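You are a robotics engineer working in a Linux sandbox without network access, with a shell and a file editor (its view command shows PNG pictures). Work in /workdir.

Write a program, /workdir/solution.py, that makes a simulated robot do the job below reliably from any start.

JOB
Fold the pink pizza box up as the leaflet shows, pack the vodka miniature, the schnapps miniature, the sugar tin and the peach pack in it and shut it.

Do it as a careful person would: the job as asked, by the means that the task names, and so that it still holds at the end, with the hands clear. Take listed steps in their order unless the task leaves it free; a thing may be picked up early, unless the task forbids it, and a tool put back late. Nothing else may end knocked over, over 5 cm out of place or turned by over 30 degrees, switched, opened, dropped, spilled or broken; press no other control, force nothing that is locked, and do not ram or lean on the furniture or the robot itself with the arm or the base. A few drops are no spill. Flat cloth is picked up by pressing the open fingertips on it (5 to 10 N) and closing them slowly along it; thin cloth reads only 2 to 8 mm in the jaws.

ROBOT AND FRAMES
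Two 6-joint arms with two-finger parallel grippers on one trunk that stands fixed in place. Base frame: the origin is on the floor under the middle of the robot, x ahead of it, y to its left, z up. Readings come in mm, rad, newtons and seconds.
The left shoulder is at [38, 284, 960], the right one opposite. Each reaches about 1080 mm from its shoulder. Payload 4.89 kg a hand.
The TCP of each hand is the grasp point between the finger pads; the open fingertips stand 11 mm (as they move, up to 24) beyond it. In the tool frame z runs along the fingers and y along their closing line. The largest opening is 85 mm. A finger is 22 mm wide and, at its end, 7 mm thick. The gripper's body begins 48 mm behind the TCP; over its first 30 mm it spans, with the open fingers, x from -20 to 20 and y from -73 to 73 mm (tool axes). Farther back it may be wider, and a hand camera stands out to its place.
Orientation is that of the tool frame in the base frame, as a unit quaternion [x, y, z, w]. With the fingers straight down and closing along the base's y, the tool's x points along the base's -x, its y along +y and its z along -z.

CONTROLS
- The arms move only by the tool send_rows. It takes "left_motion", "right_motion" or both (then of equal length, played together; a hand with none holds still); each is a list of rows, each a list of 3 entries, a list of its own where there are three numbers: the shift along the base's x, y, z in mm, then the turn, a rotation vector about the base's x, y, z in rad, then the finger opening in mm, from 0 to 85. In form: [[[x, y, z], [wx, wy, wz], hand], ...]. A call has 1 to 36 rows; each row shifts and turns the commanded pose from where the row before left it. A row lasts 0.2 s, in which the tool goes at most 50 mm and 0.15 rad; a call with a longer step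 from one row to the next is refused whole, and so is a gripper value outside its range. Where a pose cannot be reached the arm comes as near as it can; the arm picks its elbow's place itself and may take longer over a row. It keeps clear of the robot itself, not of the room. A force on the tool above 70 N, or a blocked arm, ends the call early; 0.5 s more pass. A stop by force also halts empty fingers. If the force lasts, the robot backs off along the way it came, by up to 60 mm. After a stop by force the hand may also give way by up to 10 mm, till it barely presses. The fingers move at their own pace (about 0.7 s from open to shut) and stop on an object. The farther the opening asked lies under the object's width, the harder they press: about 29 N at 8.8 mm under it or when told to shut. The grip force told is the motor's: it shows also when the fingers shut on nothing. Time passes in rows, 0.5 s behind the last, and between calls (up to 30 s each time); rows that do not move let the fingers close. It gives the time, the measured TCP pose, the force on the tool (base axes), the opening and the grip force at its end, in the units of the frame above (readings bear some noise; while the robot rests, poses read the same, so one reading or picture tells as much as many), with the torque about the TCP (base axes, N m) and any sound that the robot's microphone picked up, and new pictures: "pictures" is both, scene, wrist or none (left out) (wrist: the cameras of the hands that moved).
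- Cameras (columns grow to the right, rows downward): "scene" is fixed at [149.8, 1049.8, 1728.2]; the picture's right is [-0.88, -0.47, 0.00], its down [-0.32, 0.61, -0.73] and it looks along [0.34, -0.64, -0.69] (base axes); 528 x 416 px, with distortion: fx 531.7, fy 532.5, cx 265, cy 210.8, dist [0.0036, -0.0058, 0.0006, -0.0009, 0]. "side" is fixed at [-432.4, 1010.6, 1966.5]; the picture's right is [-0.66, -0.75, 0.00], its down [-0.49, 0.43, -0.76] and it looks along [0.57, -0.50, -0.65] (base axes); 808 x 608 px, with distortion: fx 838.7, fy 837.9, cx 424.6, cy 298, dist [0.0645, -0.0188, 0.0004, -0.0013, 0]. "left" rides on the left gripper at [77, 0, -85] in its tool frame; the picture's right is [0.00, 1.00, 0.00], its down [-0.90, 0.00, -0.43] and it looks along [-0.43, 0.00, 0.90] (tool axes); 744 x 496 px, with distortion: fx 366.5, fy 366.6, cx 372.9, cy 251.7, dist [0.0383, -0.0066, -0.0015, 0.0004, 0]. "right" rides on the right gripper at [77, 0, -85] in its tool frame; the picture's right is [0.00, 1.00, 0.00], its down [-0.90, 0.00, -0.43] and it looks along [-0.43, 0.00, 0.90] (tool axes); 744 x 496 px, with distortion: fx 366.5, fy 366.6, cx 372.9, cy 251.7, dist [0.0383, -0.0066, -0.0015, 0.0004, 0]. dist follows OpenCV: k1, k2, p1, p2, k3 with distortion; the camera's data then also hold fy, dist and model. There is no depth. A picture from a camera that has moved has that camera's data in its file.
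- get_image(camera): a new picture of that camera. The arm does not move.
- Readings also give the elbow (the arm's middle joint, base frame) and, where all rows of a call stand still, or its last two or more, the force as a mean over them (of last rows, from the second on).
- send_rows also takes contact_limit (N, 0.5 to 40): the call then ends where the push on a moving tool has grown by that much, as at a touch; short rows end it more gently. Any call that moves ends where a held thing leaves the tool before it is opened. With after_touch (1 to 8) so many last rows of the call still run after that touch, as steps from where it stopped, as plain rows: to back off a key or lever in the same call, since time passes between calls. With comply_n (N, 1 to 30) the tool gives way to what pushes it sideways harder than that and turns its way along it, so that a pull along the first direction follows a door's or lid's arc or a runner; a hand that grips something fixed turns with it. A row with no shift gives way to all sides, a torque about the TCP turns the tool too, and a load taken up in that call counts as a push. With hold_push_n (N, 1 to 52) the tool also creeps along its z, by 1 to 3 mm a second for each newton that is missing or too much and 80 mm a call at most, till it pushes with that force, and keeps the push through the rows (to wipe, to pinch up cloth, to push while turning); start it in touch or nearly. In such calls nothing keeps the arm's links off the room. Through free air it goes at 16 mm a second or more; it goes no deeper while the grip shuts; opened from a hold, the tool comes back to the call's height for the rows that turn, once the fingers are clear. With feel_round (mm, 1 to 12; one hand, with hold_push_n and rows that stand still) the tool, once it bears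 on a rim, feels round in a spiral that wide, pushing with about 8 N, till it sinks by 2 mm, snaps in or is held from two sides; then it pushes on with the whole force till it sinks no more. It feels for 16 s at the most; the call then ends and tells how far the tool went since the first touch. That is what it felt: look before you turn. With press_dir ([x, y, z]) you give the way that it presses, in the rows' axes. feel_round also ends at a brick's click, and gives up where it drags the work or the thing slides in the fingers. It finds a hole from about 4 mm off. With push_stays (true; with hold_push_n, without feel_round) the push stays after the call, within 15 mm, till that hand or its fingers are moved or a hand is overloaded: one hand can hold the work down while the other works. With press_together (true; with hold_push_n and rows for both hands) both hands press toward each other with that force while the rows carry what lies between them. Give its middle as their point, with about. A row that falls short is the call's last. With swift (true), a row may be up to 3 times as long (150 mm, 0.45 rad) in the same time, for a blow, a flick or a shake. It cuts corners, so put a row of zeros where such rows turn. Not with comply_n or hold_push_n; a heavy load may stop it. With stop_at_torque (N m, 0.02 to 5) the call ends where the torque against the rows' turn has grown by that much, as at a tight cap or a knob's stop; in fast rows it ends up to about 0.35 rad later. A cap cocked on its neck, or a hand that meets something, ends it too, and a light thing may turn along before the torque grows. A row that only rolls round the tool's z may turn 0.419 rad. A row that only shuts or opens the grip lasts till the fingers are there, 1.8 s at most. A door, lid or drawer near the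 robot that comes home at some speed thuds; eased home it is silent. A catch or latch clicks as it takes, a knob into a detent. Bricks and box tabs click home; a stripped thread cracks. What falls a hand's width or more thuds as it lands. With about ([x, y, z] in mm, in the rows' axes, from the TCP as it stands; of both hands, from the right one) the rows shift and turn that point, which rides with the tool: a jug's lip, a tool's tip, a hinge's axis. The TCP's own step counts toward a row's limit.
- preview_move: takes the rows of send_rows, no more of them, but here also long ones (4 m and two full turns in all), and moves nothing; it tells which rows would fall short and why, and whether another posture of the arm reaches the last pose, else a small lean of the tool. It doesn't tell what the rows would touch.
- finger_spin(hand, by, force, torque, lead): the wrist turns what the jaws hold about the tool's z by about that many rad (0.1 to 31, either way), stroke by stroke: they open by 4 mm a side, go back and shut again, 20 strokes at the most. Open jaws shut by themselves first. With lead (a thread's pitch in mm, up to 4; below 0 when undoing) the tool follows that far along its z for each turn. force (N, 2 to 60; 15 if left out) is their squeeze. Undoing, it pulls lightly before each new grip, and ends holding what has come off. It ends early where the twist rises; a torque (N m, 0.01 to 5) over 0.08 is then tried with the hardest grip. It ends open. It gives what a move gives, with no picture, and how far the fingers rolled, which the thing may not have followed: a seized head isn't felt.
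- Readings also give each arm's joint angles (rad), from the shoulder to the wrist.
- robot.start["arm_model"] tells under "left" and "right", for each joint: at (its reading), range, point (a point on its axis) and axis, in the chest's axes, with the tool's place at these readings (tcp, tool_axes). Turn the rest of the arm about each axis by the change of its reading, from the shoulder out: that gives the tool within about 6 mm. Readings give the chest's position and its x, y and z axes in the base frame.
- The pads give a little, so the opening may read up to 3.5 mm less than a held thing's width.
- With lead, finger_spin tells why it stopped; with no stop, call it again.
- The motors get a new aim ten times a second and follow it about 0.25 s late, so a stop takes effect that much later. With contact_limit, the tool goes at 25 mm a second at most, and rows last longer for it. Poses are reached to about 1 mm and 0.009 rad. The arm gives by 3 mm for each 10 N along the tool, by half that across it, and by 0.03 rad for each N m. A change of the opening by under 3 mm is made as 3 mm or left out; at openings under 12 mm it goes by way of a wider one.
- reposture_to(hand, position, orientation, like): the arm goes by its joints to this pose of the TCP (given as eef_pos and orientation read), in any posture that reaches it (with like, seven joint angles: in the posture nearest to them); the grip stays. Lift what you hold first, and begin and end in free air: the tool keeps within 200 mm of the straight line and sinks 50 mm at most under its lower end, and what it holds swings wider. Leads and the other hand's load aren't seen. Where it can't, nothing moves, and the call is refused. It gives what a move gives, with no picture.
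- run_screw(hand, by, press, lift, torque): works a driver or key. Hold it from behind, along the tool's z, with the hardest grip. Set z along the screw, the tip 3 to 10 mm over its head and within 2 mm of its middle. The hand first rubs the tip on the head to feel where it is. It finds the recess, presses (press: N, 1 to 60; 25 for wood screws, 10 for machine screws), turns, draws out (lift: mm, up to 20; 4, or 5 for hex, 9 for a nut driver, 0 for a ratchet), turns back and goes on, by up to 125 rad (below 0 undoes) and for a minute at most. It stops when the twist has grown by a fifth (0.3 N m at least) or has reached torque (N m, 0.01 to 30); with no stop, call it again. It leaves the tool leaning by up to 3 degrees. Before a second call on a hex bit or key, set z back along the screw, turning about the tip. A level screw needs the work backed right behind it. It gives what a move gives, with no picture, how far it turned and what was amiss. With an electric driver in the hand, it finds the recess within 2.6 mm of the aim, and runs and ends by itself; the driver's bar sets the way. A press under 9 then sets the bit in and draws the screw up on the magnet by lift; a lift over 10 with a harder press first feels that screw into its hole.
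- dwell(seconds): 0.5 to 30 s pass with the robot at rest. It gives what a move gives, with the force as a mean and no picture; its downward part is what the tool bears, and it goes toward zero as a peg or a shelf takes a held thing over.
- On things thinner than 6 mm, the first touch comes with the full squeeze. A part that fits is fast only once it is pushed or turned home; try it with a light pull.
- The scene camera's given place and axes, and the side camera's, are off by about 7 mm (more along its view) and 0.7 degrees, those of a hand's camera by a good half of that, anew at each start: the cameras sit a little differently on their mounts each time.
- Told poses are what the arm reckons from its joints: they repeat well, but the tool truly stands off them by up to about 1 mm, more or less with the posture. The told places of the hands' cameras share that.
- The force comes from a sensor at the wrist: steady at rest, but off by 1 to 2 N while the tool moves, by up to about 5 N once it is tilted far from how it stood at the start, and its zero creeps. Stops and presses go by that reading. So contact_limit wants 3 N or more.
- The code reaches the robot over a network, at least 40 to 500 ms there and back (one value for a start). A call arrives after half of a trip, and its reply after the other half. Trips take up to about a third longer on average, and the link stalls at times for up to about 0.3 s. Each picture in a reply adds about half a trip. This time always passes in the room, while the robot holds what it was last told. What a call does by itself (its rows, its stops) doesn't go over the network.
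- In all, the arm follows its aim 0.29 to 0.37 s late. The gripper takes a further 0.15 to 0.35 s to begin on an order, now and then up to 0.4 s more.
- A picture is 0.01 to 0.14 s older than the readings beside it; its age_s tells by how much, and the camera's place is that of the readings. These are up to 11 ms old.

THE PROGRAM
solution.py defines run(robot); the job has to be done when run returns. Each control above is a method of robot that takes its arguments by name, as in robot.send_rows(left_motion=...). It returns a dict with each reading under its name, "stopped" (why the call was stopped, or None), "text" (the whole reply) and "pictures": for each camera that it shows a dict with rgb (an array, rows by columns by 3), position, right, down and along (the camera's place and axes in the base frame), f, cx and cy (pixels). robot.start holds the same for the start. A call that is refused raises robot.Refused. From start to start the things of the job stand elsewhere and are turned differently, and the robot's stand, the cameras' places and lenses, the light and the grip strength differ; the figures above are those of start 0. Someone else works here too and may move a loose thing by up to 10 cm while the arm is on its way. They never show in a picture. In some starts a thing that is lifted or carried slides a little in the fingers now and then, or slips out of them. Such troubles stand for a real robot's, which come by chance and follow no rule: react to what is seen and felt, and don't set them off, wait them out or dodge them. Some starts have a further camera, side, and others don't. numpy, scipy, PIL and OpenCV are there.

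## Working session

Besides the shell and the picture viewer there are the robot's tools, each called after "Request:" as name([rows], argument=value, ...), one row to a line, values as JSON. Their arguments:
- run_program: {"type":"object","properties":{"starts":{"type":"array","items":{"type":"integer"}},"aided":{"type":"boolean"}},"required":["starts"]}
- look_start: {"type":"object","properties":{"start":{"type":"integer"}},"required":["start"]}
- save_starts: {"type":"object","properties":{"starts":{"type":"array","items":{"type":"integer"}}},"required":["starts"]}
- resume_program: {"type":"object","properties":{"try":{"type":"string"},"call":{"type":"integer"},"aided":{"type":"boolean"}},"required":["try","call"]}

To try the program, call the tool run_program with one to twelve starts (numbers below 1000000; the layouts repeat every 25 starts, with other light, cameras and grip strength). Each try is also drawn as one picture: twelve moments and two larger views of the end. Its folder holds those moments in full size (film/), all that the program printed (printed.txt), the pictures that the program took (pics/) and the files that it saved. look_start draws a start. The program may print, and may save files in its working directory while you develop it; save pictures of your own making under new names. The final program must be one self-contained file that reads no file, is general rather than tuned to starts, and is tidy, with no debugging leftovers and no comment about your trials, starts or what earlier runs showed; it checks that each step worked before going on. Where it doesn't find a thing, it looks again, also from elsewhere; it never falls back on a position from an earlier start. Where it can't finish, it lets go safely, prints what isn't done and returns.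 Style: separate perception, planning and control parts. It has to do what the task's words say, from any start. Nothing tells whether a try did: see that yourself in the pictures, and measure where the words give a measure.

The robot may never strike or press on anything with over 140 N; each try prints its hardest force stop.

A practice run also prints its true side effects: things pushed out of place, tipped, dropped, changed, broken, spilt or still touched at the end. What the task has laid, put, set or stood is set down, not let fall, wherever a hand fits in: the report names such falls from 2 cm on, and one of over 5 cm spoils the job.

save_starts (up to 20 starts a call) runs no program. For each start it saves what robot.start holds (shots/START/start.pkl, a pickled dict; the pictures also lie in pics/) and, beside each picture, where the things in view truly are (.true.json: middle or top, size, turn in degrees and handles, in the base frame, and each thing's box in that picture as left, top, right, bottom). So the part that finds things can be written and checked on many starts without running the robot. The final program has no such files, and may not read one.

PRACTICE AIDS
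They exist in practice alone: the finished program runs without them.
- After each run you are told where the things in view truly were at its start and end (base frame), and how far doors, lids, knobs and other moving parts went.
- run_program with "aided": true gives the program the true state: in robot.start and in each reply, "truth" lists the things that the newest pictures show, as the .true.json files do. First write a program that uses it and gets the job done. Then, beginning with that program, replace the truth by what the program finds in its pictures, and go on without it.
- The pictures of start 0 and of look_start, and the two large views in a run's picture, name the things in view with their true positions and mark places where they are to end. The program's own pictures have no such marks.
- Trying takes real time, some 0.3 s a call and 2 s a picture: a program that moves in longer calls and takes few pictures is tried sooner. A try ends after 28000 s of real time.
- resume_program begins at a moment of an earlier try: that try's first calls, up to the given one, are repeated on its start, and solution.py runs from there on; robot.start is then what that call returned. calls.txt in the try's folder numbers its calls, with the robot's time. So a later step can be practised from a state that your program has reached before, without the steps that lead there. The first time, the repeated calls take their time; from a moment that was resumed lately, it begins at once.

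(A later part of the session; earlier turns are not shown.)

```bash
cd /workdir && cat src/d_control.py
```

```text
# ======================================================================================
# Control
# ======================================================================================

def row_between(a, b):
    turn = Rotation.from_matrix(tool_rotation(*b.angles) @ tool_rotation(*a.angles).T).as_rotvec()
    return [(b.tcp - a.tcp).tolist(), turn.tolist(), float(b.opening)]


class Arms:
    """The two hands, moved through aims in the base frame."""

    def __init__(self, robot):
        self.robot = robot
        self.reading = robot.start
        self.clicks = 0
        self.wall = None
        self.commanded = {hand: self.measured(hand, WIDE) for hand in HANDS}

    def measured(self, hand, opening):
        rotation = Rotation.from_quat(self.reading[f'{hand}_orientation']).as_matrix()
        return Pose(np.array(self.reading[f'{hand}_eef_pos'], float), np.array(tool_angles(rotation)), opening)

    def force(self, hand):
        return np.array(self.reading[f'{hand}_force'], float)

    def width(self, hand):
        return self.reading[f'{hand}_grip_width']

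    def holds(self, hand):
        """Whether something keeps the jaws wider than they were asked to be."""
        return self.width(hand) > 1 and self.reading[f'{hand}_finger_force'] > 5

    def present(self, hand, finger=None):
        """The aim that the hand was last given."""
        tcp, (spin, roll, pitch), opening = self.commanded[hand]
        aim = Aim(tcp, spin, opening, finger, roll, pitch)
        return aim.shifted(aim.rotation() @ aim.tip())

    def resync(self, hand):
        self.commanded[hand] = self.measured(hand, self.commanded[hand].opening)

    def note(self, reply):
        self.reading = reply
        self.clicks += sum(line.count('click') for line in reply['text'].splitlines() if line.startswith('heard'))

    def move(self, hand, aims, step=40.0, rest=0, **options):
        """Go through the aims by step mm a row, then rest for some rows.  Tells whether a touch ended it."""
        poses = spread(self.commanded[hand], [reachable(hand, aim, self.wall) for aim in aims], step)
        poses += (poses[-1:] or [self.commanded[hand]]) * rest
        while poses:
            batch = poses[:36]
            rows = [row_between(a, b) for a, b in zip([self.commanded[hand]] + batch, batch)]
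            self.note(self.robot.send_rows(**{f'{hand}_motion': rows}, **options))
            text, done = self.reading['text'], len(batch)
            self.commanded[hand] = batch[-1]
            if self.reading['stopped'] or 'out of reach' in text:
                self.resync(hand)
                if 'as much as was asked' in text:
                    return True
                if 'held thing left' not in text:
                    raise Failure(f"the {hand} arm fell short: {self.reading['stopped'] or 'out of reach'}")
                done = int(re.search(r'stopped in row (\d+)', text)[1]) - 1
            poses = poses[done:]
        return False

    def travel(self, hand, aims, step=40.0):
        """A move that ends in free air, where the measured pose is the commanded one."""
        self.move(hand, aims, step, rest=2)
        self.resync(hand)

    def press(self, hand, aims, direction, force, rest=0, **options):
        """A move during which the hand keeps pushing along direction."""
        self.move(hand, aims, rest=rest, hold_push_n=force, press_dir=direction.tolist(), **options)
        pose = self.commanded[hand]
        stiffness = 2.0 if abs(direction[2]) > 0.5 else 3.3
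        crept = self.measured(hand, pose.opening).tcp - self.force(hand) / stiffness - pose.tcp
        self.commanded[hand] = pose._replace(tcp=pose.tcp + direction * (crept @ direction))

    def grip(self, hand, opening, rest=2):
        """Move the fingers alone."""
        self.commanded[hand] = self.commanded[hand]._replace(opening=opening)
        self.move(hand, [], rest=rest)

    def wait(self, seconds):
        self.note(self.robot.dwell(seconds=seconds))

    def picture(self, camera):
        return self.robot.get_image(camera=camera)['pictures'][camera]


class Bench:
    """The robot at the table: it keeps track of the box and the goods, and moves in the box frame."""

    def __init__(self, robot):
        self.arms = Arms(robot)
        self.box = Box(vec(700, 100, USUAL_TABLE), 0)
        self.mounts = {}
        self.things = {}
        self.packed = {}        # places in the box frame

    @property
    def table(self):
        return self.box.origin[2]

    def placed(self, aims):
        return [aim.placed(self.box) for aim in aims]

    def move(self, hand, aims, **options):
        return self.arms.move(hand, self.placed(aims), **options)

    def travel(self, hand, aims, **options):
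        self.arms.travel(hand, self.placed(aims), **options)

    def press(self, hand, aims, direction, force, **options):
        self.arms.press(hand, self.placed(aims), turned(UP * self.box.yaw) @ direction, force, **options)

    def fingertips(self, hand):
        """Where the fingertips are measured to be."""
        aim = self.arms.present(hand)
        return self.box.local(self.arms.measured(hand, aim.opening).tcp + aim.point - aim.tcp())

    def touch_down(self, hand, aim, margin):
        """Lower the hand onto what should lie at the aim.  Tells how much higher that is."""
        self.travel(hand, [aim.shifted(UP * margin)])
        if not self.move(hand, [aim.shifted(-UP * margin)], step=2, contact_limit=3):
            raise Failure('the fingers found no surface under them')
        target = reachable(hand, aim.placed(self.box), self.arms.wall)
        return self.arms.present(hand, target.finger).point[2] - target.point[2]

    def view(self, camera):
        return View(camera, self.arms.picture(camera), self.mounts.get(camera, np.zeros(6)))

    def view_from(self, hand, aim):
        self.travel(hand, [aim])
        return self.view(hand)

    def look(self, hand, aim, changes=()):
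        """Bring the box's place up to date and choose among the changed angles.  Tells the fitted angles."""
        view = self.view_from(hand, aim)
        self.box = likeliest(self.box, view, changes)
        fitted = fit_box(self.box, view)
        self.box = replace(fitted, angles=self.box.angles)
        return fitted.angles

    def find_box(self, hand, aim, slack=0):
        """Look for the box from the aim, and if need be from higher up.  A shift within slack is not believed."""
        for rise in (0, 0, 60, 120, 120):
            view = self.view_from(hand, aim.shifted(UP * rise))
            found = relocate(self.box, view)
            shift = np.linalg.norm(found.origin - self.box.origin)
            if agreement(found, view) > 0.5:
                if shift > slack:
                    self.box = replace(found, angles=self.box.angles)
                if shift < 12:
                    return
        raise Failure('the box was not found')

    def box_has_moved(self):
        view = self.view('scene')
        found = relocate(self.box, view)
        return agreement(found, view) > 0.3 and np.linalg.norm(found.origin - self.box.origin) > 8

    def hold(self, hand, aim, force, way_in=(), slack=0):
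        """Press the box onto the table with shut fingers, without dragging it, and leave the hand there."""
        way = [*way_in, touching(aim, -UP).shifted(UP * 2)]
        above = way[0].shifted(UP * CLEAR)
        self.find_box(hand, above, slack)
        self.travel(hand, [above, *way])
        free = self.arms.force(hand)
        self.arms.press(hand, [], -UP, force, rest=7, push_stays=True)
        drag = (self.arms.force(hand) - free) * vec(1, 1)
        self.arms.press(hand, [self.arms.present(hand).shifted(drag / 3.5)], -UP, force, rest=3, push_stays=True)
        if abs(self.fingertips(hand)[2] - aim.point[2]) > 12:
            raise Failure(f'the {hand} hand does not rest on the box')

    def park(self, hand):
        """Set down what the hand holds, draw it back and take it out of the way."""
        arms = self.arms
        if arms.holds(hand):
            arms.move(hand, [arms.present(hand).at_height(self.table)], step=4, contact_limit=4)
            arms.grip(hand, min(WIDE, arms.width(hand) + 15))
        unloaded = arms.present(hand).shifted(UP * max(arms.force(hand)[2], 0) / 2)
        parked = Aim(PARKING[hand] + UP * (self.table + 200), np.clip(unloaded.spin, 90, 330), WIDE)
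        if np.linalg.norm(parked.point - unloaded.point) > 10:
            arms.travel(hand, [unloaded, unloaded.backed(100), parked])

    def clear_hands(self):
        """Park both hands, the one that holds the box last."""
        for hand in sorted(HANDS, key=lambda hand: self.arms.force(hand)[2]):
            self.park(hand)
```

```bash
cd /workdir && head -c 29000 src/e_job.py
```

```text
# ======================================================================================
# The job
# ======================================================================================

def survey(bench):
    """Find the flat blank and the wall, feel the table's height, and learn how the cameras sit on their mounts."""
    views = [bench.view(camera) for camera in ('scene', *HANDS)]
    bench.box, _ = calibrate(search_box(bench.box, views, 400, range(-180, 180, 3)), views, 30)
    bench.box.yaw = (bench.box.yaw + 180) % 360 - 180
    bench.arms.wall = find_wall(views, bench.box.origin + vec(300, -400))
    if max(agreement(bench.box, view) for view in views) < 0.3:
        raise Failure('the blank is not in sight')
    views = []
    for hand, other in (HANDS[::-1], HANDS):
        bench.park(other)
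        views += [bench.view_from(hand, aim) for aim in SURVEY[hand]]
    floor = Aim(UP * CARD, 180)
    bench.travel('left', [floor.at_height(CLEAR)])
    bench.box.origin[2] += bench.touch_down('left', floor, 25)
    bench.park('left')
    views.append(bench.view('scene'))
    bench.box, mounts = calibrate(bench.box, views, 0.3)
    if min(agreement(bench.box, view) for view in views) < 0.4:
        raise Failure('the views of the blank do not agree')
    bench.mounts = mounts


def catch_edge(bench, hand, crease, first):
    """Drag a panel's free edge up from the table by friction: once to bend it, again to get under it."""
    beside = crease.aim(0, -5)
    bench.find_box(hand, beside.at_height(CLEAR))
    crease = replace(crease, point=crease.point + UP * (bench.touch_down(hand, beside, 5) - 0.5))
    inward = -heading(crease.outward)
    low = crease.aim(0, 1).shifted(-UP)
    bench.move(hand, [crease.aim(0, -4).shifted(-2 * UP), low.shifted(-UP)], step=2)
    bench.press(hand, [low] * 5 + crease.arc(8, (first / 8, first), 1), inward, 18)
    bench.move(hand, [crease.aim(first / 2, -7), crease.aim(0, -6).shifted(-UP), low], step=6)
    bench.press(hand, [crease.aim(0, 1)] * 3 + crease.arc(6, (5, 30), 1), inward, 18)
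    return crease


def fold_panel(bench, hand, panel, crease, top, seconds, wanted):
    """Fold a panel over to top and keep it there for some seconds, so that it springs back to about wanted."""
    if bench.box.angles.get(panel, 0) < 55:
        crease = catch_edge(bench, hand, crease, 34)
    else:
        bench.travel(hand, [crease.aim(40, 8).at_height(CLEAR)])
    bench.move(hand, crease.arc(8, (40, 75), (8, 11)) + crease.arc(12, (76, 88), 11, (81, 24)), step=8, rest=2)
    bench.move(hand, crease.arc(6, (95, top), 11, 24), step=8, rest=2)
    if seconds:
        bench.arms.wait(seconds)
    bench.move(hand, crease.arc(5, (120, 65), 11, 24) + [crease.aim(65, 11, 24).at_height(CLEAR)], step=20)
    ears = {name: -25 for name, child in PANELS.items() if child.parent == panel}
    bench.box = bench.box.folded({panel: wanted, **ears})
    above = Aim(crease.point - 55 * heading(crease.outward) + UP * CLEAR, crease.spin, 24)
    angle = bench.look(hand, above, [{panel: angle} for angle in (10, 20, *range(55, 116, 10))])[panel]
    if angle < wanted - 12:
        raise Failure(f'the {panel} stands at {angle:.0f} degrees')


def fold_side(bench, side):
    sign, outward, hand = (1, 0, 'left') if side == 'right' else (-1, 180, 'right')
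    bench.hold(side, holder(bench.box, side, vec(10 - 60 * sign, 0), outward + 180, 22), 40)
    fold_panel(bench, hand, f'{side} side', Crease(vec(sign * 101.5, 0), outward, 49, outward + 90), 160, 7.5, 90)


def fold_ear(bench, side, end):
    """Swing an ear in past its place.

    A back ear has to stay square, or the back wall jams under it.  A front ear's fold
    pulls the side outward, which is then set upright again.
    """
    ear, sign, row = f'{side} {end} ear', 1 if side == 'right' else -1, 1 if end == 'back' else -1
    if end == 'back':
        hand, spin = 'left', 90 if side == 'right' else 135
        bench.hold('right', holder(bench.box, 'right', vec(0, -45), 270, 22), 30)
    elif side == 'right':
        hand, spin = 'left', 90
        bench.hold('right', holder(bench.box, 'right', vec(-50, 0), 180, 22), 30)
    else:
        hand, spin = 'right', 180
        bench.hold('left', Aim(vec(0, 45, CARD), 90, pitch=25), 30)
    sweep = ear_sweep(sign, row, spin, np.linspace(-45, 145 if end == 'front' else 157, 16))
    back = ear_sweep(sign, row, spin, np.linspace(125, 60, 4))
    bench.look(hand, sweep[0].at_height(CLEAR))
    bench.travel(hand, sweep[:1])
    bench.move(hand, sweep, step=12, rest=1)
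    bench.arms.wait(7)
    bench.move(hand, back + [back[-1].at_height(CLEAR)], step=30)
    if end == 'front':
        upright = touching(Aim(vec(sign * 101, -70, 40), spin, pitch=5), vec(-sign, 0))
        beside = upright.shifted(vec(19 * sign, 0))
        bench.move(hand, [beside.at_height(70), beside])
        bench.move(hand, [upright, beside], step=6)
        bench.move(hand, [beside.at_height(CLEAR)])
    bench.box = bench.box.folded({ear: 83 if end == 'front' else 92})
    angles = bench.look(hand, Aim(vec(sign * 60, row * 90, 130), spin), [{ear: angle} for angle in range(-40, 41, 10)])
    if angles[ear] < 50:
        raise Failure(f'the {ear} did not fold')


def bend_front(bench):
    """Lift the front wall by its far edge, which bends it at its top as well."""
    wall = Crease(vec(0, -91.5), 270, 103.5, 180)
    catch_edge(bench, 'right', Crease(vec(0, -141), 270, 54, 180), 50)
    bench.move('right', wall.arc(3, (22, 32), 15) + wall.arc(5, (38, 62), (17, 23)), step=9)
    bench.move('right', wall.arc(8, (64, 80), (23, 25), (81, 48)), step=12, rest=5)
    bench.move('right', wall.arc(4, (70, 35), (20, 0), 48), step=20)
    bench.box = bench.box.folded({'front wall': 26, 'wall top': 26, 'inner wall': 3})
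    changes = [{'front wall': angle, 'wall top': angle} for angle in (0, 7, 14)]
    angles = bench.look('right', wall.aim(55, 20, 20).at_height(130), changes)
    if angles['front wall'] + angles['wall top'] < 35:
        raise Failure('the front wall did not come up')


def roll_in(bench):
    """Roll the inner wall down over the ears and pinch it to the front wall, so that the tabs come over their slots."""
    sprung = {'front wall': 61, 'wall top': 64, 'inner wall': 42, 'left front ear': 86, 'right front ear': 86}
    closed = {'front wall': 89.5, 'wall top': 88, 'inner wall': 91, 'left front ear': 90, 'right front ear': 90}
    paths = [(FROM_BOTH_SIDES, 5)] if bench.box.angles['inner wall'] > 25 else [(OVER_THE_TOP, 6), (DOWN_THE_INSIDE, 2)]
    first = paths[0][0][0]
    bench.travel('right', [first.at_height(130), first])
    for path, step in paths:
        bench.move('right', path, step=step, rest=2)
    bench.box = bench.box.folded(closed)
    bench.move('right', [Aim(vec(0, -85, 19), 180)], rest=4)
    for pull in (8, 16, 24, 32):        # weak jaws need the arm's help to drag the tabs over the floor
        bench.press('right', [], vec(0, -0.9, 0.436), pull, rest=6)
        if bench.arms.width('right') < 11:
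            break
    bench.press('right', [], vec(0, -0.9, 0.436), 2, rest=6)
    bench.arms.grip('right', 30)
    bench.travel('right', [Aim(vec(0, -88, 75), 180, 30)])
    if bench.look('right', Aim(vec(0, -110, 130), 180, 30), [sprung])['front wall'] < 80:
        raise Failure('the inner wall sprang back')


def lock_front(bench):
    bench.hold('left', Aim(vec(0, 45, CARD), 90, pitch=25), 40)
    if bench.box.angles.get('front wall', 0) < 20:
        bend_front(bench)
    if bench.box.angles['inner wall'] < 80:
        roll_in(bench)
    on_top = Aim(vec(0, -86, 56), 180)
    bench.travel('right', [on_top.at_height(80)])
    bench.travel('right', [on_top], step=8)
    for force in (24, 32, 40, 50):
        bench.press('right', [], -UP, force, rest=10)
        if bench.arms.clicks >= 2:
            return
    raise Failure('the tabs did not click')


def make_room(bench):
    """Draw the box forward over the place that its front wall has left, till both arms have room at the lid."""
    shift = vec(0, -np.clip(560 - bench.box.local(SHOULDERS['left'])[1], 0, 95))
    if shift[1] < -10:
        wall = Aim(vec(0, -88, 28), 180, 36)
        bench.find_box('right', wall.at(vec(0, -30, 170)))
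        bench.travel('right', [wall.at_height(70), wall])
        bench.arms.grip('right', 0)
        if not bench.arms.holds('right'):
            raise Failure('the jaws missed the front wall')
        bench.move('right', [wall.shifted(shift).opened(0)], step=10)
        bench.arms.grip('right', wall.opening)
        bench.box = replace(bench.box, origin=bench.box.place(shift))


def measure_lid(bench):
    """Find the box from the side.  Tells how far its lid has swung up from the table."""
    changes = [lid_angles(swing, set_in_lid) for swing, set_in_lid in product(range(0, 181, 6), (0, 15, 30, 45))]
    for rise in (0, 0, 60):
        view = bench.view_from('right', LID_LOOKOUT.shifted(UP * rise))
        places = bench.box, replace(relocate(bench.box, view), angles=bench.box.angles)
        found = max((fit_box(likeliest(box, view, changes), view) for box in places), key=lambda box: agreement(box, view))
        if agreement(found, view) > 0.5:
            lid = {name: found.angles[name] for name in ('back wall', 'lid')}
            bench.box = replace(found, angles={**bench.box.angles, **lid})
            return sum(lid.values())
    raise Failure('the lid was not made out')


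def lift_far_edge(bench):
    """Bend the flap just enough for a finger to get under it."""
    bench.hold('right', holder(bench.box, 'right', vec(0, 175), 270, 22), 40)
    crease = catch_edge(bench, 'left', FLAP_CREASE, 34)
    bench.move('left', [crease.aim(40, 8)] * 3 + [crease.aim(20, -8), crease.aim(20, -8).at_height(CLEAR)], step=15)
    bench.box = bench.box.folded({'back wall': 0, 'lid': 0, 'flap': 22})
    bench.arms.travel('right', [bench.arms.present('right').shifted(UP * (CLEAR + 20))])


def raise_back_wall(bench):
    """Lift the lid and push it on till the back wall stands at the ears.  It springs part of the way back."""
    lift_far_edge(bench)
    bench.hold('right', Aim(vec(0, -32, CARD), 270, pitch=32), 25)
    beside = behind_flap(0).shifted(vec(0, 16))
    bench.find_box('left', FLAP_CREASE.aim(0, -5).at_height(CLEAR))
    bench.travel('left', [beside.shifted(UP * 30), beside])
    bench.move('left', [behind_flap(swing) for swing in range(0, 116, 5)], step=12, rest=5)
    bench.move('left', [behind_flap(swing) for swing in range(105, 34, -10)])
    bench.box = bench.box.folded({'back wall': 33, 'lid': 6})
    bench.clear_hands()
    if measure_lid(bench) < 28:
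        raise Failure('the lid did not come up')


def fold_on_lid(bench, hand, holding, panel, *fold):
    """Fold a panel of the lid while the other hand holds the lid flat, which tips the tray up."""
    other, = set(HANDS) - {hand}
    at_rest = {name: bench.box.angles.get(name, 0) for name in ('floor', 'back wall', 'lid')}
    bench.hold(other, holding, 40, onto_lid(holding))
    way_out = bench.placed(onto_lid(holding)[::-1])
    bench.box = bench.box.folded({'floor': sum(at_rest.values()) - 10, 'back wall': 0, 'lid': 0})
    try:
        fold_panel(bench, hand, panel, *fold)
    finally:
        bench.box = bench.box.folded(at_rest)
        bench.park(hand)
        bench.arms.travel(other, way_out)


def fold_wing(bench, side):
    sign, outward, hand = (1, 0, 'left') if side == 'right' else (-1, 180, 'right')
    holding = holder(bench.box, side, vec(-2.5 - 52.5 * sign, 225), outward + 180, 27)
    fold_on_lid(bench, hand, holding, f'{side} wing', Crease(vec(sign * 97, 225), outward, 41, 90), 165, 7.5, 96)


def fold_flap(bench):
    """The flap is left short of square: its spring against the front wall keeps the lid shut."""
    fold_on_lid(bench, 'left', holder(bench.box, 'right', vec(0, 175), 270, 22), 'flap', FLAP_CREASE, 135, 0, 68)


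def see_things(bench, aim):
    """Look at the goods that are still to be packed, from an aim of the base frame."""
    bench.arms.travel('right', [aim])
    seen = find_things(bench.view('right'), bench.table, [bench.box.place(place) for place in bench.packed.values()])
    bench.things.update(seen)
    return seen


def locate(bench, name):
    for aim in lookouts(bench.box, bench.arms.wall):
        if name in see_things(bench, aim):
            return bench.things[name]
    raise Failure(f'the {name} was not found')


def slide(bench, thing, shift):
    """Draw a thing over the table with the shut fingers on its top."""
    arms = bench.arms
    top = Aim(thing.place(vec(thing.kind.grip, 0, 20)), azimuth_of(arms.wall.normal))
    top = touching(reachable('right', top, arms.wall), -UP)
    arms.travel('right', [top.shifted(UP * 80), top.shifted(UP * 8)])
    arms.move('right', [top.shifted(-UP * 5)], step=2, contact_limit=3)
    arms.press('right', [], -UP, 6, rest=4)
    arms.press('right', [arms.present('right').shifted(shift)], -UP, 6, step=8)
    arms.travel('right', [arms.present('right').shifted(UP * 80)])
    bench.things[thing.name] = replace(thing, origin=thing.origin + shift)


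def approach(bench, name):
    """Come over the thing, till a last look shows it where the hand expects it.  Tells the aims to take and put it."""
    thing, settled = bench.things.get(name) or locate(bench, name), False
    for _ in range(10):
        scene = bench.box, bench.arms.wall, obstacles_for(thing, bench.box, bench.things)
        transfer = best_transfer(thing, *scene)
        if settled and transfer:
            return transfer
        if settled:
            slide(bench, thing, best_slide(thing, *scene))
            bench.find_box('right', BOX_LOOKOUT)
            thing, settled = bench.things[name], False
            continue
        above = transfer[0].shifted(UP * 60) if transfer else Aim(thing.origin + vec(-60, 20, 130), 190, WIDE, pitch=15)
        seen = see_things(bench, above).get(name) or locate(bench, name)
        thing, settled = seen, np.linalg.norm(seen.origin - thing.origin) < 10
    raise Failure(f'the hand did not get at the {name}')


def pick_up(bench, name, take, opening):
    arms = bench.arms
    arms.travel('right', [take.shifted(UP * 60), take.shifted(UP * 25)])
    if arms.move('right', [take], step=5, contact_limit=8):
        raise Failure(f'the fingers met something at the {name}')
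    arms.grip('right', opening, rest=3)
    if not arms.holds('right') or arms.width('right') > GOODS[name].width + 3:
        raise Failure(f'the jaws missed the {name}')
    del bench.things[name]
    arms.move('right', [take.opened(opening).shifted(UP * 60)], step=20)
    if not arms.holds('right'):
        raise Failure(f'the {name} slipped out')


def put_down(bench, name, put):
    """Lower the held thing near the box's side till it bears on the floor, move it clear of the lid's wing, and let go."""
    arms = bench.arms
    beside = put.shifted(vec(5 * np.sign(put.point[0]), 0))
    above = beside.shifted(UP * 60)
    for limit in (4, 8, 12):
        arms.travel('right', carrying(arms.present('right').at_height(bench.table + above.point[2]),
                                      above.placed(bench.box), arms.wall))
        if limit > 4 or bench.box_has_moved():
            bench.find_box('right', above.at(BOX_LOOKOUT.point))
            bench.travel('right', [above])
        touched = arms.holds('right') and bench.move('right', [beside.shifted(-UP * 8)], step=4, contact_limit=limit)
        if not touched or not arms.holds('right'):
            raise Failure(f'the {name} slipped out')
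        height = bench.fingertips('right')[2]
        if height < put.point[2] + 10:
            bench.move('right', [put.at_height(height + 1)], step=2)
            arms.grip('right', GOODS[name].width + 6, rest=3)
            arms.travel('right', [arms.present('right').shifted(UP * 100)], step=20)
            return
    raise Failure(f'the {name} does not go into its place')


def pack(bench, name):
    bench.find_box('right', BOX_LOOKOUT)
    take, put = approach(bench, name)
    pick_up(bench, name, take, put.opening)
    put_down(bench, name, put)
    bench.find_box('right', BOX_LOOKOUT)
    bench.things[name] = Thing(bench.box.place(GOODS[name].slot), bench.box.yaw, name)
    see_things(bench, BOX_LOOKOUT.placed(bench.box))
    if not bench.box.contains(bench.things[name].origin):
        raise Failure(f'the {name} lies outside the box')
    bench.packed[name] = bench.box.local(bench.things[name].origin)


def shut_lid(bench):
    """Swing the lid over, tuck the flap in behind the front wall with the other finger, and press the lid down."""
    swing = measure_lid(bench)
    if swing >= SHUT:
        return
    set_in_lid = np.clip(bench.box.angles['lid'] - lid_angles(swing)['lid'], 0, 45)
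    way = [behind_lid(angle, set_in_lid) for angle in np.linspace(np.clip(swing - 6, 15, 150), 158, 26)]
    bench.hold('right', Aim(vec(-90, -96, 51), 270).leaning(35, 228), 15, slack=10)
    bench.travel('left', [way[0].backed(100).at_height(280), way[0].backed(100)])
    bench.move('left', way, step=15)
    tuck = [way[-1].opened(81)] + [tucking(160, fold) for fold in (66, 76, 86, 96, 106, 116)]
    bench.move('left', [aim for aim in tuck for _ in range(4)])       # slowly, since the jaws lag behind the arm
    bench.move('left', [tucking(angle, 116) for angle in (163, 166, 169.5)], step=3, rest=2)
    bench.move('left', [tucking(169.5, fold) for fold in (106, 96, 86, 76) for _ in range(4)])
    bench.move('left', [behind_lid(angle).opened(75) for angle in (170, 174, 178, 181)], step=4, rest=8)
    bench.travel('left', [behind_lid(170).opened(75)], step=8)
    bench.box = bench.box.folded({'back wall': 88, 'lid': 92})
    bench.clear_hands()
    swing = measure_lid(bench)
    if swing < SHUT:
        raise Failure(f'the lid stands open by {180 - swing:.0f} degrees')


STEPS = [
    ('find the blank', survey),
    ('fold the left side', fold_side, 'left'),
    ('fold the right side', fold_side, 'right'),
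    ('fold the right front ear', fold_ear, 'right', 'front'),
    ('fold the left front ear', fold_ear, 'left', 'front'),
    ('lock the front wall', lock_front),
    ('make room for the lid', make_room),
    ('fold the right back ear', fold_ear, 'right', 'back'),
    ('fold the left back ear', fold_ear, 'left', 'back'),
    ('raise the back wall', raise_back_wall),
    ('fold the right wing', fold_wing, 'right'),
    ('fold the left wing', fold_wing, 'left'),
    ('fold the flap', fold_flap),
    *((f'pack the {name}', pack, name) for name in GOODS),
    ('shut the lid', shut_lid),
]


def carry_out(bench, title, step, *arguments):
    """Try a step a few times; the hands are clear of the work after each try.  Tells whether it worked."""
    for _ in range(4):
        try:
            try:
                step(bench, *arguments)
                return True
            finally:
                bench.clear_hands()
        except (Failure, bench.arms.robot.Refused) as trouble:
            print(f'Trying to {title}: {trouble}.')
    return False


def run(robot):
    bench = Bench(robot)
    for number, step in enumerate(STEPS):
        if not carry_out(bench, *step):
            print('Not done:', ', '.join(title for title, *_ in STEPS[number:]) + '.')
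            return
    print('The box is folded, packed and shut.')
```

Request:
resume_program(try="042_start32", call=108, aided=true)

```text
start 32: the program ran to its end; ended at 469 s after 80 calls; force stops 0; side effects: none; picture: runs/043_start32/film.png
truly, at the start (base frame, mm): pink pizza box middle [685.0, 221.0, 741.0], turned 49.0 degrees; vodka miniature middle [788.0, -283.0, 750.0], turned -34.0 degrees; pink pizza box inside top [684.0, 222.0, 743.0], turned 49.0 degrees; schnapps miniature middle [729.0, -158.0, 750.0], turned -34.0 degrees; sugar tin middle [622.0, -42.0, 750.0], turned 112.0 degrees; peach pack middle [857.0, -162.0, 750.0], turned -56.0 degrees; pink pizza box left back ear middle [515.0, 203.0, 741.0], turned to 0.0 degrees (shut 90.0, open 0.0); pink pizza box left lid wing middle [436.0, 286.0, 741.0], turned to 0.0 degrees (shut 90.0, open 0.0); pink pizza box back wall middle [598.0, 298.0, 741.0], turned to -0.0 degrees (shut 90.0, open 0.0); pink pizza box lid middle [515.0, 371.0, 741.0], turned to 0.0 degrees (shut 90.0, open 0.0); pink pizza box left side middle [602.0, 126.0, 741.0], turned to 0.0 degrees (shut 90.0, open 0.0); pink pizza box lid flap middle [435.0, 442.0, 741.0], turned to 0.0 degrees (shut 90.0, open 0.0); pink pizza box right back ear middle [682.0, 392.0, 741.0], turned to 0.0 degrees (shut 90.0, open 0.0); pink pizza box right lid wing middle [590.0, 460.0, 741.0], turned to 0.0 degrees (shut 90.0, open 0.0); pink pizza box left front ear middle [690.0, 48.0, 741.0], turned to -0.0 degrees (shut 90.0, open 0.0); pink pizza box right side middle [769.0, 315.0, 741.0], turned to 0.0 degrees (shut 90.0, open 0.0)
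truly, at the end (base frame, mm): pink pizza box middle [684.0, 221.0, 742.0], turned 48.0 degrees; vodka miniature middle [788.0, -283.0, 750.0], turned -34.0 degrees; pink pizza box inside top [682.0, 222.0, 743.0], turned 48.0 degrees; schnapps miniature middle [729.0, -158.0, 750.0], turned -34.0 degrees; sugar tin middle [622.0, -42.0, 750.0], turned 112.0 degrees; peach pack middle [857.0, -162.0, 750.0], turned -56.0 degrees; pink pizza box lid flap middle [436.0, 445.0, 741.0], turned to 0.0 degrees (shut 90.0, open 0.0); pink pizza box right lid wing middle [591.0, 461.0, 742.0], turned to 0.0 degrees (shut 90.0, open 0.0); pink pizza box lid middle [515.0, 373.0, 742.0], turned to -0.0 degrees (shut 90.0, open 0.0); pink pizza box left side middle [615.0, 145.0, 766.0], turned to 89.1 degrees (shut 90.0, open 0.0); pink pizza box left lid wing middle [435.0, 289.0, 742.0], turned to 0.0 degrees (shut 90.0, open 0.0); pink pizza box left back ear middle [524.0, 214.0, 766.0], turned to -21.5 degrees (shut 90.0, open 0.0); pink pizza box left front ear middle [703.0, 105.0, 766.0], turned to 82.5 degrees (shut 90.0, open 0.0); pink pizza box right back ear middle [672.0, 379.0, 766.0], turned to -16.1 degrees (shut 90.0, open 0.0); pink pizza box back wall middle [597.0, 299.0, 742.0], turned to 0.0 degrees (shut 90.0, open 0.0)
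truly, parts that move: pink pizza box left back ear turns from 90 (shut) to 0 (open) degrees: 0 at the start, -45 to 0 on the way, -21.5 at the end; pink pizza box left lid wing turns from 90 (shut) to 0 (open) degrees: 0 at the start, 0 to 0 on the way, 0 at the end; pink pizza box back wall turns from 90 (shut) to 0 (open) degrees: -0 at the start, -0 to 0.1 on the way, 0 at the end; pink pizza box lid turns from 90 (shut) to 0 (open) degrees: 0 at the start, -0.1 to 0 on the way, -0 at the end; pink pizza box left side turns from 90 (shut) to 0 (open) degrees: 0 at the start, 0 to 150.8 on the way, 89.1 at the end; pink pizza box lid flap turns from 90 (shut) to 0 (open) degrees: 0 at the start, 0 to 0 on the way, 0 at the end; pink pizza box right back ear turns from 90 (shut) to 0 (open) degrees: 0 at the start, -35.7 to 0 on the way, -16.1 at the end; pink pizza box right lid wing turns from 90 (shut) to 0 (open) degrees: 0 at the start, 0 to 0 on the way, 0 at the end
Trying to lock the front wall: the front wall did not come up.
Trying to lock the front wall: the front wall did not come up.
Trying to lock the front wall: the front wall did not come up.
Trying to lock the front wall: the front wall did not come up.
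FAILED lock the front wall
calls 188 cpu 3
```

```bash
cd /workdir && cat src/b_see.py; cat dev/wrap.py dev/m_from.py
```

```text
# ======================================================================================
# Perception
# ======================================================================================

class View:
    """A picture with its camera.  mount is the camera's error: a shift and a turn in its own axes."""

    def __init__(self, camera, picture, mount=np.zeros(6)):
        self.camera = camera
        self.mount = mount
        self.rgb = cv2.GaussianBlur(np.asarray(picture['rgb'], np.float32), (0, 0), 0.8)
        self.told_position = np.array(picture['position'], float)
        self.told_axes = Rotation.from_matrix(np.c_[picture['right'], picture['down'], picture['along']]).as_matrix()
        self.focal = np.array([picture['f'], picture.get('fy', picture['f'])])
        self.centre = np.array([picture['cx'], picture['cy']])
        self.distortion = picture.get('dist', [0] * 5)
        red, green, blue = np.moveaxis(self.rgb, 2, 0)
        glare = np.maximum(green - 150, 0) / 1000       # overexposed card turns white
        pinkness = (red + blue - 2 * green) / (red + blue + 2 * green + 80) + glare
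        self.pinkness = cv2.morphologyEx(pinkness, cv2.MORPH_CLOSE, cv2.getStructuringElement(cv2.MORPH_ELLIPSE, (9, 9)))
        self.brightness = self.rgb.max(axis=2)

    def pose(self, mount=None):
        mount = self.mount if mount is None else mount
        return self.told_position + self.told_axes @ mount[:3], self.told_axes @ turned(mount[3:])

    def project(self, points, mount=None):
        position, axes = self.pose(mount)
        local = (points - position) @ axes
        x, y = np.moveaxis(np.clip(local[..., :2] / np.maximum(local[..., 2:], 1), -20, 20), -1, 0)
        k1, k2, p1, p2, k3 = self.distortion
        r2 = np.minimum(x * x + y * y, 2.5)
        radial = 1 + r2 * (k1 + r2 * (k2 + r2 * k3)) + 2 * (p1 * y + p2 * x)
        return np.stack([x * radial + p2 * r2, y * radial + p1 * r2], -1) * self.focal + self.centre

    def on_level(self, pixels, height):
        """Where the pixels' rays meet a level plane."""
        position, axes = self.pose()
        plain = cv2.undistortPoints(((pixels - self.centre) / self.focal)[:, None], np.eye(3), np.array(self.distortion, float))
        rays = np.c_[plain[:, 0], np.ones(len(plain))] @ axes.T
        return position + rays * (height - position[2]) / np.minimum(rays[:, 2:], -0.05)

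    def from_above(self, image, points):
        """The image resampled at a grid of points of the room; NaN where the picture ends."""
        pixels = self.project(points).astype(np.float32)
        return cv2.remap(image, pixels, None, cv2.INTER_LINEAR, borderValue=(np.nan,) * 4)


def sample(image, pixels):
    return map_coordinates(image, [pixels[..., 1], pixels[..., 0]], order=1, cval=np.nan)


def level_grid(centre, half, cell):
    """A square, level grid of points: rows run along y, columns along x."""
    x, y = np.meshgrid(*[np.arange(-half, half + cell / 2, cell)] * 2)
    return centre + np.stack([x, y, np.zeros_like(x)], -1)


def rim_points(spacing=5.0):
    """Points along the rims of all panels: panel numbers, places, directions, and which lie on creases."""
    numbers, places, directions = [], [], []
    for number, panel in enumerate(PANELS.values()):
        corners = [vec(x, y, CARD / 2) for x, y in panel.outline]
        for a, b in zip(corners, corners[1:] + corners[:1]):
            length = np.linalg.norm(b - a)
            count = int(length / spacing)
            for k in range(1, count):
                numbers.append(number)
                places.append(a + (b - a) * k / count)
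                directions.append((b - a) / length)
    owners = [sum(abs(cv2.pointPolygonTest(np.float32(panel.outline), place[:2], True)) < 0.1 for panel in PANELS.values())
              for place in places]
    return np.array(numbers), np.array(places), np.array(directions), np.array(owners) > 1


RIM = rim_points()
Outline = namedtuple('Outline', 'panels points pixels normals')


def silhouette(box, view):
    mask = np.zeros(view.pinkness.shape, np.uint8)
    for panel, (rotation, shift) in zip(PANELS.values(), box.frames()):
        corners = np.array([(x, y, z) for x, y in panel.outline for z in (0, CARD)]) @ rotation.T + shift
        cv2.fillConvexPoly(mask, cv2.convexHull(np.round(view.project(corners) * 8).astype(np.int32)), 1, shift=3)
    return mask.astype(np.float32)


def expected_outline(box, view):
    """The rim points that should part card from background in the picture, with outward normals."""
    numbers, places, directions, on_crease = RIM
    rim = box.carry(numbers, np.array([places, places + directions, places + UP]))
    middle, ahead, upper = view.project(rim)
    normals = (ahead - middle)[:, ::-1] * [1, -1]
    normals /= np.linalg.norm(normals, axis=1, keepdims=True) + 1e-9
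    mask = silhouette(box, view)
    step = sum(sample(mask, middle - k * normals) - sample(mask, middle + k * normals) for k in (5, 9)) / 2
    normals *= np.sign(np.nan_to_num(step))[:, None]
    seen_face = np.sign(np.sum((rim[2] - rim[0]) * (view.pose()[0] - rim[0]), axis=1))
    outer_face = np.sign(np.sum((upper - middle) * normals, axis=1))
    points = places + np.outer(np.where(on_crease, outer_face, seen_face), UP * CARD / 2)       # cut edges are not pink
    keep = np.abs(step) > 0.95
    numbers, points = numbers[keep], points[keep]
    return Outline(numbers, points, view.project(box.carry(numbers, points)), normals[keep])


def seen_outline(box, view, span):
    """The expected outline, moved onto the card's edge where one shows within span pixels."""
    expected = expected_outline(box, view)
    offsets = np.arange(-span - 4, span + 4.1, 0.5)
    lines = expected.pixels[:, None] + offsets[:, None] * expected.normals[:, None]
    along = expected.normals[:, None, ::-1] * [1, -1]
    profiles = np.mean([sample(view.pinkness, lines + k * along) for k in (-2, 0, 2)], axis=0)
    profiles = np.minimum(profiles, 0.13)
    slopes = np.nan_to_num(-gaussian_filter1d(profiles, 2.0, axis=1, order=1))
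    best = 8 + np.argmax(slopes[:, 8:-8], axis=1)
    rows = np.arange(len(best))
    before, peak, after = (slopes[rows, best + k] for k in (-1, 0, 1))
    shift = offsets[best] + 0.25 * (after - before) / np.maximum(2 * peak - before - after, 1e-9)
    inside, outside = profiles[rows, best - 8], profiles[rows, best + 8]
    keep = ((peak >= np.maximum(before, after)) & (inside > 0.04) & (inside - outside > 0.035)
            & (sample(view.brightness, lines[rows, best + 8]) > 50))
    pixels = expected.pixels + shift[:, None] * expected.normals
    return Outline(expected.panels[keep], expected.points[keep], pixels[keep], expected.normals[keep])


def outline_errors(box, view, outline, mount=None):
    pixels = view.project(box.carry(outline.panels, outline.points), mount)
    return np.sum((pixels - outline.pixels) * outline.normals, axis=1)


def agreement(box, view):
    """The share of the expected outline that the picture bears out, where the dark hands don't hide it."""
    in_sight = np.sum(sample(view.brightness, expected_outline(box, view).pixels) > 65)
    return len(seen_outline(box, view, 2).panels) / max(in_sight, 60)


def prior(deviations):
    """The deviations as many small errors, which a robust loss does not discount."""
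    return np.repeat(deviations, 100) / 10


def fit_box(box, view):
    """Fit the box's place and the angles of its folded panels to a picture."""
    free = [name for name, angle in box.angles.items() if angle]
    scales = np.array([3, 3, 1] + [5] * len(free), float)

    def changed(x):
        dx, dy, dyaw, *folds = x * scales
        moved = replace(box, origin=box.origin + vec(dx, dy), yaw=box.yaw + dyaw)
        return moved.folded({name: box.angles[name] + fold for name, fold in zip(free, folds)})

    def errors(x, outline):
        return np.concatenate([prior(x), outline_errors(changed(x), view, outline)])

    x = np.zeros(len(scales))
    for span in (14, 7, 3):
        outline = seen_outline(changed(x), view, span)
        x = least_squares(errors, x, args=(outline,), loss='cauchy', f_scale=span / 4, max_nfev=15).x
    return changed(x)


def calibrate(box, views, height_doubt):
    """Fit the flat blank's place, the table's height and each camera's mount to several views."""
    cameras = sorted({view.camera for view in views})
    scales = np.array([30, 30, height_doubt, 10] + ([2.5] * 3 + [0.25] * 3) * len(cameras))

    def changed(x):
        values = x * scales
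        return (replace(box, origin=box.origin + values[:3], yaw=box.yaw + values[3]),
                dict(zip(cameras, values[4:].reshape(-1, 6))))

    def errors(x, outlines):
        moved, mounts = changed(x)
        return np.concatenate([3.3 * prior(x)] + [outline_errors(moved, view, outline, mounts[view.camera])
                                                  for view, outline in zip(views, outlines)])

    x = np.zeros(len(scales))
    for span in (20, 10, 5, 3):
        outlines = [seen_outline(changed(x)[0], view, span) for view in views]
        x = least_squares(errors, x, args=(outlines,), loss='soft_l1', f_scale=span / 4, max_nfev=15).x
        for view in views:
            view.mount = changed(x)[1][view.camera]
    return changed(x)


def search_box(box, views, half, turns, cell=5.0):
    """The place within half of the box's present one, turned by one of turns, that best fits the pictures."""
    radius = 380
    grid = level_grid(box.origin, half + radius, cell)
    slopes = np.zeros(grid.shape[:2] + (2,), np.float32)
    for view in views:
        pinkness = view.from_above(np.clip(view.pinkness, 0, 0.11), grid)
        slopes += np.nan_to_num(np.stack(np.gradient(pinkness), -1))
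    slopes = cv2.GaussianBlur(slopes, (0, 0), 1.2)
    eye = views[0].pose()[0]
    shadows = []
    for panel, (rotation, shift) in zip(PANELS.values(), box.frames()):
        rays = np.array([vec(x, y) for x, y in panel.outline]) @ rotation.T + shift - eye
        shadows.append(eye + rays * (box.origin[2] - eye[2]) / np.minimum(rays[:, 2:], -20) - box.origin)
    found = []
    for turn in turns:
        shape = np.zeros((int(2 * radius / cell) + 1,) * 2, np.uint8)
        for shadow in shadows:
            corners = ((shadow @ turned(UP * turn).T)[:, :2] + radius) / cell
            cv2.fillPoly(shape, [np.round(corners * 8).astype(np.int32)], 1, shift=3)
        template = np.stack(np.gradient(shape.astype(np.float32)), -1)
        _, score, _, (column, row) = cv2.minMaxLoc(cv2.matchTemplate(slopes, template, cv2.TM_CCORR))
        found.append((score, column * cell - half, row * cell - half, turn))
    _, dx, dy, turn = max(found)
    return replace(box, origin=box.origin + vec(dx, dy), yaw=box.yaw + turn)


def relocate(box, view):
    """The box where the picture shows it, also if it has been moved a long way."""
    rough = search_box(box, [view], 130, range(-30, 31, 3))
    near, far = fit_box(box, view), fit_box(search_box(rough, [view], 40, range(-6, 7, 2)), view)
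    return far if agreement(far, view) > agreement(near, view) + 0.2 else near


def likeliest(box, view, changes):
    """The box with the changed angles that cover the picture's pink best, unless its edges fit better as it is."""
    evidence = np.clip((view.pinkness - 0.05) / 0.03, -1, 1) * (view.brightness > 60)

    def merit(change):
        surprise = sum(abs(angle - box.angles.get(name, 0)) for name, angle in change.items())
        return np.sum(silhouette(box.folded(change), view) * evidence) - 10 * surprise

    change = max([{}, *changes], key=merit)
    if not change:
        return box
    return max(box.folded(change), box, key=lambda each: agreement(fit_box(each, view), view))


def find_wall(views, centre, cell=4.0):
    """The wall at the table's right end: the line about centre where beige turns into grey."""
    grid = level_grid(centre, 400, cell)
    slopes = np.zeros(grid.shape)
    for view in views:
        red, green, blue = np.moveaxis(view.rgb, 2, 0)
        plain = (view.brightness > 50) & (np.abs(red - green) < 0.2 * green)
        warmth = np.where(plain, (red + green - 2 * blue) / (red + green + 2 * blue + 1), np.nan)
        by_y, by_x = np.gradient(cv2.GaussianBlur(view.from_above(warmth, grid), (7, 7), 1.5))
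        slopes[..., :2] += np.clip(np.nan_to_num(np.stack([by_x, by_y], -1)), -0.02, 0.02)
    found = []
    for azimuth in range(60, 170):
        normal = heading(azimuth)
        steps, edges = np.histogram((grid - centre) @ normal, np.arange(-300, 301, cell), weights=slopes @ normal)
        steps = gaussian_filter1d(steps, 1.0)
        found.append((steps.min(), azimuth, centre @ normal + edges[steps.argmin()] + cell / 2))
    _, azimuth, offset = min(found)
    return Wall(heading(azimuth), offset)


def patches(view):
    """Contours and hues of the patches that stand out from the grey table or from the pink card."""
    grey = (view.brightness > 60) & (view.rgb.min(axis=2) > 0.75 * view.brightness) & (view.pinkness < 0.04)
    cast = np.median(view.rgb[grey], axis=0) if grey.any() else np.ones(3)
    balanced = view.rgb * cast.mean() / cast
    red, green, blue = np.moveaxis(balanced, 2, 0)
    redness = (red - np.minimum(green, blue)) / (red + 30) * (red > 45)
    yellowness = (green - blue) / (red + 30)
    masks = [redness > 0.11, redness > 0.2, (redness > 0.15) & (red > 100)]
    masks += [(redness > 0.11) & (yellowness + redness / 4 > level) for level in (0.07, 0.12)]
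    for level in range(150, 241, 15):       # the tin's lid is bright, and white where it glares
        masks += [red > level, (red > level) | (redness > 0.11)]
    for mask in masks:
        mask = cv2.morphologyEx(mask.astype(np.uint8), cv2.MORPH_CLOSE, np.ones((3, 3), np.uint8))
        for contour in cv2.findContours(mask, cv2.RETR_LIST, cv2.CHAIN_APPROX_SIMPLE)[0]:
            pixels, area = contour[:, 0].astype(float), cv2.contourArea(contour)
            whole = pixels.min() > 1 and np.all(pixels < np.array(mask.shape[::-1]) - 2)
            if whole and area > max(300, 0.85 * cv2.contourArea(cv2.convexHull(contour))):
                inside = cv2.drawContours(np.zeros_like(mask), [contour], 0, 1, cv2.FILLED)
                hue, saturation, value = rgb_to_hsv(*cv2.mean(balanced, inside)[:3])
                if saturation > 0.04 and value > 0.8 * cast.mean():
                    yield pixels, (hue * 360 + 180) % 360 - 180


def fit_thing(name, view, pixels, table):
    """The thing's pose that best explains a contour, and the misfit that remains."""
    directions = np.array([heading(azimuth) for azimuth in range(0, 360, 10)]).T
    eye = view.pose()[0]
    contour = view.on_level(pixels, table + 10)
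    (x, y), (width, length), turn = cv2.minAreaRect(contour[:, :2].astype(np.float32))
    if not (35 < min(width, length) and max(width, length) < 130):
        return np.inf, None

    def errors(pose):
        rays = Frame(vec(*pose[:2], table), pose[2]).place(GOODS[name].hull) - eye
        shadow = eye + rays * (table + 10 - eye[2]) / rays[:, 2:]
        return np.max(shadow @ directions, axis=0) - np.max(contour @ directions, axis=0)

    fit = min((least_squares(errors, [x, y, turn + quarter], max_nfev=12) for quarter in range(0, 360, 90)),
              key=lambda fit: fit.cost)
    return np.sqrt(np.mean(fit.fun ** 2)), Thing(vec(*fit.x[:2], table), fit.x[2], name)


def find_things(view, table, ignored):
    """The goods that show whole in the picture, by name, but for those at the ignored places."""
    fits = [fit_thing(name, view, pixels, table) for pixels, hue in patches(view)
            for name, kind in GOODS.items() if kind.hues[0] <= hue < kind.hues[1]]
    return {thing.name: thing for misfit, thing in sorted(fits, key=lambda fit: -fit[0])
            if misfit < 2.2 and all(np.linalg.norm(thing.origin - place) > 25 for place in ignored)}


# ---- development wrapper: logs calls, truth and views --------------------------------
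import sys as _sys, pickle as _pickle, traceback as _tb, copy as _copy, time as _time
np.set_printoptions(precision=1, suppress=True, linewidth=220)
_SHORT={'left side':'LS','right side':'RS','left front ear':'LFE','right front ear':'RFE','left back ear':'LBE','right back ear':'RBE','front wall':'FW','wall top':'WT','inner wall':'IW','back wall':'BW','lid':'LID','left lid wing':'LW','right lid wing':'RW','lid flap':'FL'}
class _Proxy:
    def __init__(s, robot):
        s.r=robot; s.start=robot.start; s.Refused=robot.Refused; s.n=globals().get('_N0',0); s.T={}; s.shown={}; s.log=open('log.txt','w'); s.views=[]; s.bench=None; s.states={}
        s.truth(robot.start)
    def truth(s,o):
        s.fresh=[]
        for x in o.get('truth') or []: s.T[x['name']]=x; s.fresh.append(x['name'])
    def true_box(s):
        b=s.T.get('pink pizza box')
        if not b: return None
        c=np.array(b['centre'][:2]+[740.]); yaw=b['yaw']
        P={'front wall':(0,-91.5),'back wall':(0,91.5),'left side':(-101.5,0),'right side':(101.5,0)}
        pr=[(0j,complex(*b['centre'][:2]))]+[(complex(*v),complex(*s.T['pink pizza box '+k]['pivot'][:2])) for k,v in P.items() if 'pink pizza box '+k in s.fresh]
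        if len(pr)>2:
            a,cc=np.array(pr).T; r=((cc-cc.mean())*np.conj(a-a.mean())).sum(); r/=abs(r); t=cc.mean()-r*a.mean(); c=np.array([t.real,t.imag,740.]); yaw=np.degrees(np.angle(r))
        return Box(c,yaw,{k.replace('lid ','') :s.T['pink pizza box '+k]['now'] for k in _SHORT if 'pink pizza box '+k in s.T})
    def state(s):
        out=[]
        for k,v in _SHORT.items():
            x=s.T.get('pink pizza box '+k)
            if x and abs(x['now']-s.shown.get(k,0))>0.7: s.shown[k]=x['now']; out.append(f"{v}={x['now']:.0f}")
        for k in GOODS:
            x=s.T.get(k)
            if x:
                v=np.array(x['centre']+[x['yaw'],x['tilt']])
                if np.abs(v-s.shown.get(k,0)).max()>1.5: s.shown[k]=v; out.append(f"{k[:4]}{s.bench.box.local(v[:3]).round()}y{(v[3]+90-s.bench.box.yaw)%360:.0f}t{v[4]:.0f}")
        b=s.true_box()
        if b: out.insert(0,f"err{s.bench.box.local(b.origin)}{b.yaw-s.bench.box.yaw:+.1f}"+(f" tilt{s.T['pink pizza box']['tilt']}" if s.T['pink pizza box']['tilt'] else ''))
        return ' '.join(out)
    def note(s,*a): print('   #',*a,file=s.log,flush=True)
    def __getattr__(s,name):
        def call(**kw):
            f=_sys._getframe(1); names=[]
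            while f:
                if isinstance(f.f_locals.get('self'),Bench): s.bench=f.f_locals['self']
                if f.f_code.co_name in ('run','_run','carry_out'): break
                if f.f_code.co_name not in ('move','travel','<listcomp>','picture','view','call'): names.append(f"{f.f_code.co_name}:{f.f_lineno-f.f_code.co_firstlineno}")
                f=f.f_back
            b=s.bench.box
            s.states[s.n]=dict(origin=b.origin.tolist(),yaw=float(b.yaw),angles={k:float(v) for k,v in b.angles.items()},mounts={k:v.tolist() for k,v in s.bench.mounts.items()},commanded={h:(p.tcp.tolist(),p.angles.tolist(),float(p.opening)) for h,p in s.bench.arms.commanded.items()},step=names[-1] if names else '',wall=s.bench.arms.wall and (s.bench.arms.wall.normal.tolist(),float(s.bench.arms.wall.offset)))
            o=getattr(s.r,name)(**kw); s.n+=1; s.truth(o); line=f"{s.n} {o.get('time_s',0):.0f}s {'<'.join(names[:2])} "
            if name=='get_image':
                p=o['pictures'][kw['camera']]; t=s.true_box()
                s.views.append(dict(n=s.n,camera=kw['camera'],tag=names,true=t and (t.origin,t.yaw,t.angles),T=_copy.deepcopy(s.T),fresh=s.fresh,**s.states[s.n-1])); line+='PIC '+kw['camera']
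            else:
                for h in HANDS:
                    if h+'_motion' in kw or name=='dwell':
                        R=Rotation.from_quat(o[h+'_orientation']).as_matrix(); w=o[h+'_grip_width']
                        tip=np.array(o[h+'_eef_pos'])+R@Aim(UP,0,w).tip(); a=tool_angles(R)
                        line+=f"{h[0].upper()}{b.local(tip)} p{a[2]:.0f} g{w:.1f}{'/%.0f'%o[h+'_finger_force'] if o[h+'_finger_force']>2 and w>1 else ''} F{np.array(o[h+'_force'])@turned(UP*b.yaw)}"
                        if 'catch_edge' in ' '.join(names): line+=f" r{a[1]:.1f} T{np.array(o[h+'_ft_torque'])@R[:,0]*1000:.0f}"
                extra=[l[:110] for l in o['text'].split('\n') if not l.startswith(('time_s','left_','right_','chest','left joints allow','right joints allow','stops so far')) and 'as much as' not in l]
                if extra: line+=f' {extra}'
            print(re.sub(r'\[ +','[',re.sub(' +',' ',line+' '+s.state())),file=s.log,flush=True)
            return o
        return call
_run=run
def run(robot):
    global _P
    _P=_Proxy(robot); _co=carry_out
    def co(bench,title,*a): _P.note(title,'cpu %.0f'%_time.process_time()); return _co(bench,title,*a)
    globals()['carry_out']=co; t0=_time.process_time()
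    try:
        if '_RESUME' in globals():
            bench=Bench(_P); r=_RESUME; bench.box=Box(np.array(r['origin']),r['yaw'],r['angles']); bench.mounts={k:np.array(v) for k,v in r['mounts'].items()}
            bench.arms.commanded={h:Pose(np.array(p[0]),np.array(p[1]),p[2]) for h,p in r['commanded'].items()}; _P.bench=bench; bench.arms.wall=Wall(np.array(r['wall'][0]),r['wall'][1])
            _main(bench)
        elif '_main' in globals():
            _P.bench=Bench(_P); _main(_P.bench)
        else: _run(_P)
    except Exception as e:
        _tb.print_exc(file=_P.log); print('EXC',repr(e)[:300])
    _P.log.flush()
    _pickle.dump(dict(views=_P.views,states=_P.states),open('log.pkl','wb'))
    print('calls',_P.n,'cpu %.0f'%(_time.process_time()-t0))
def _main(bench):
    titles=[s[0] for s in STEPS]
    a=[i for i,t in enumerate(titles) if _FIRST in t][0]; b=[i for i,t in enumerate(titles) if _LAST in t][0]
    exec(_PRE)
    for step in STEPS[a:b+1]:
        if not carry_out(bench,*step): print('FAILED',step[0]); return
```

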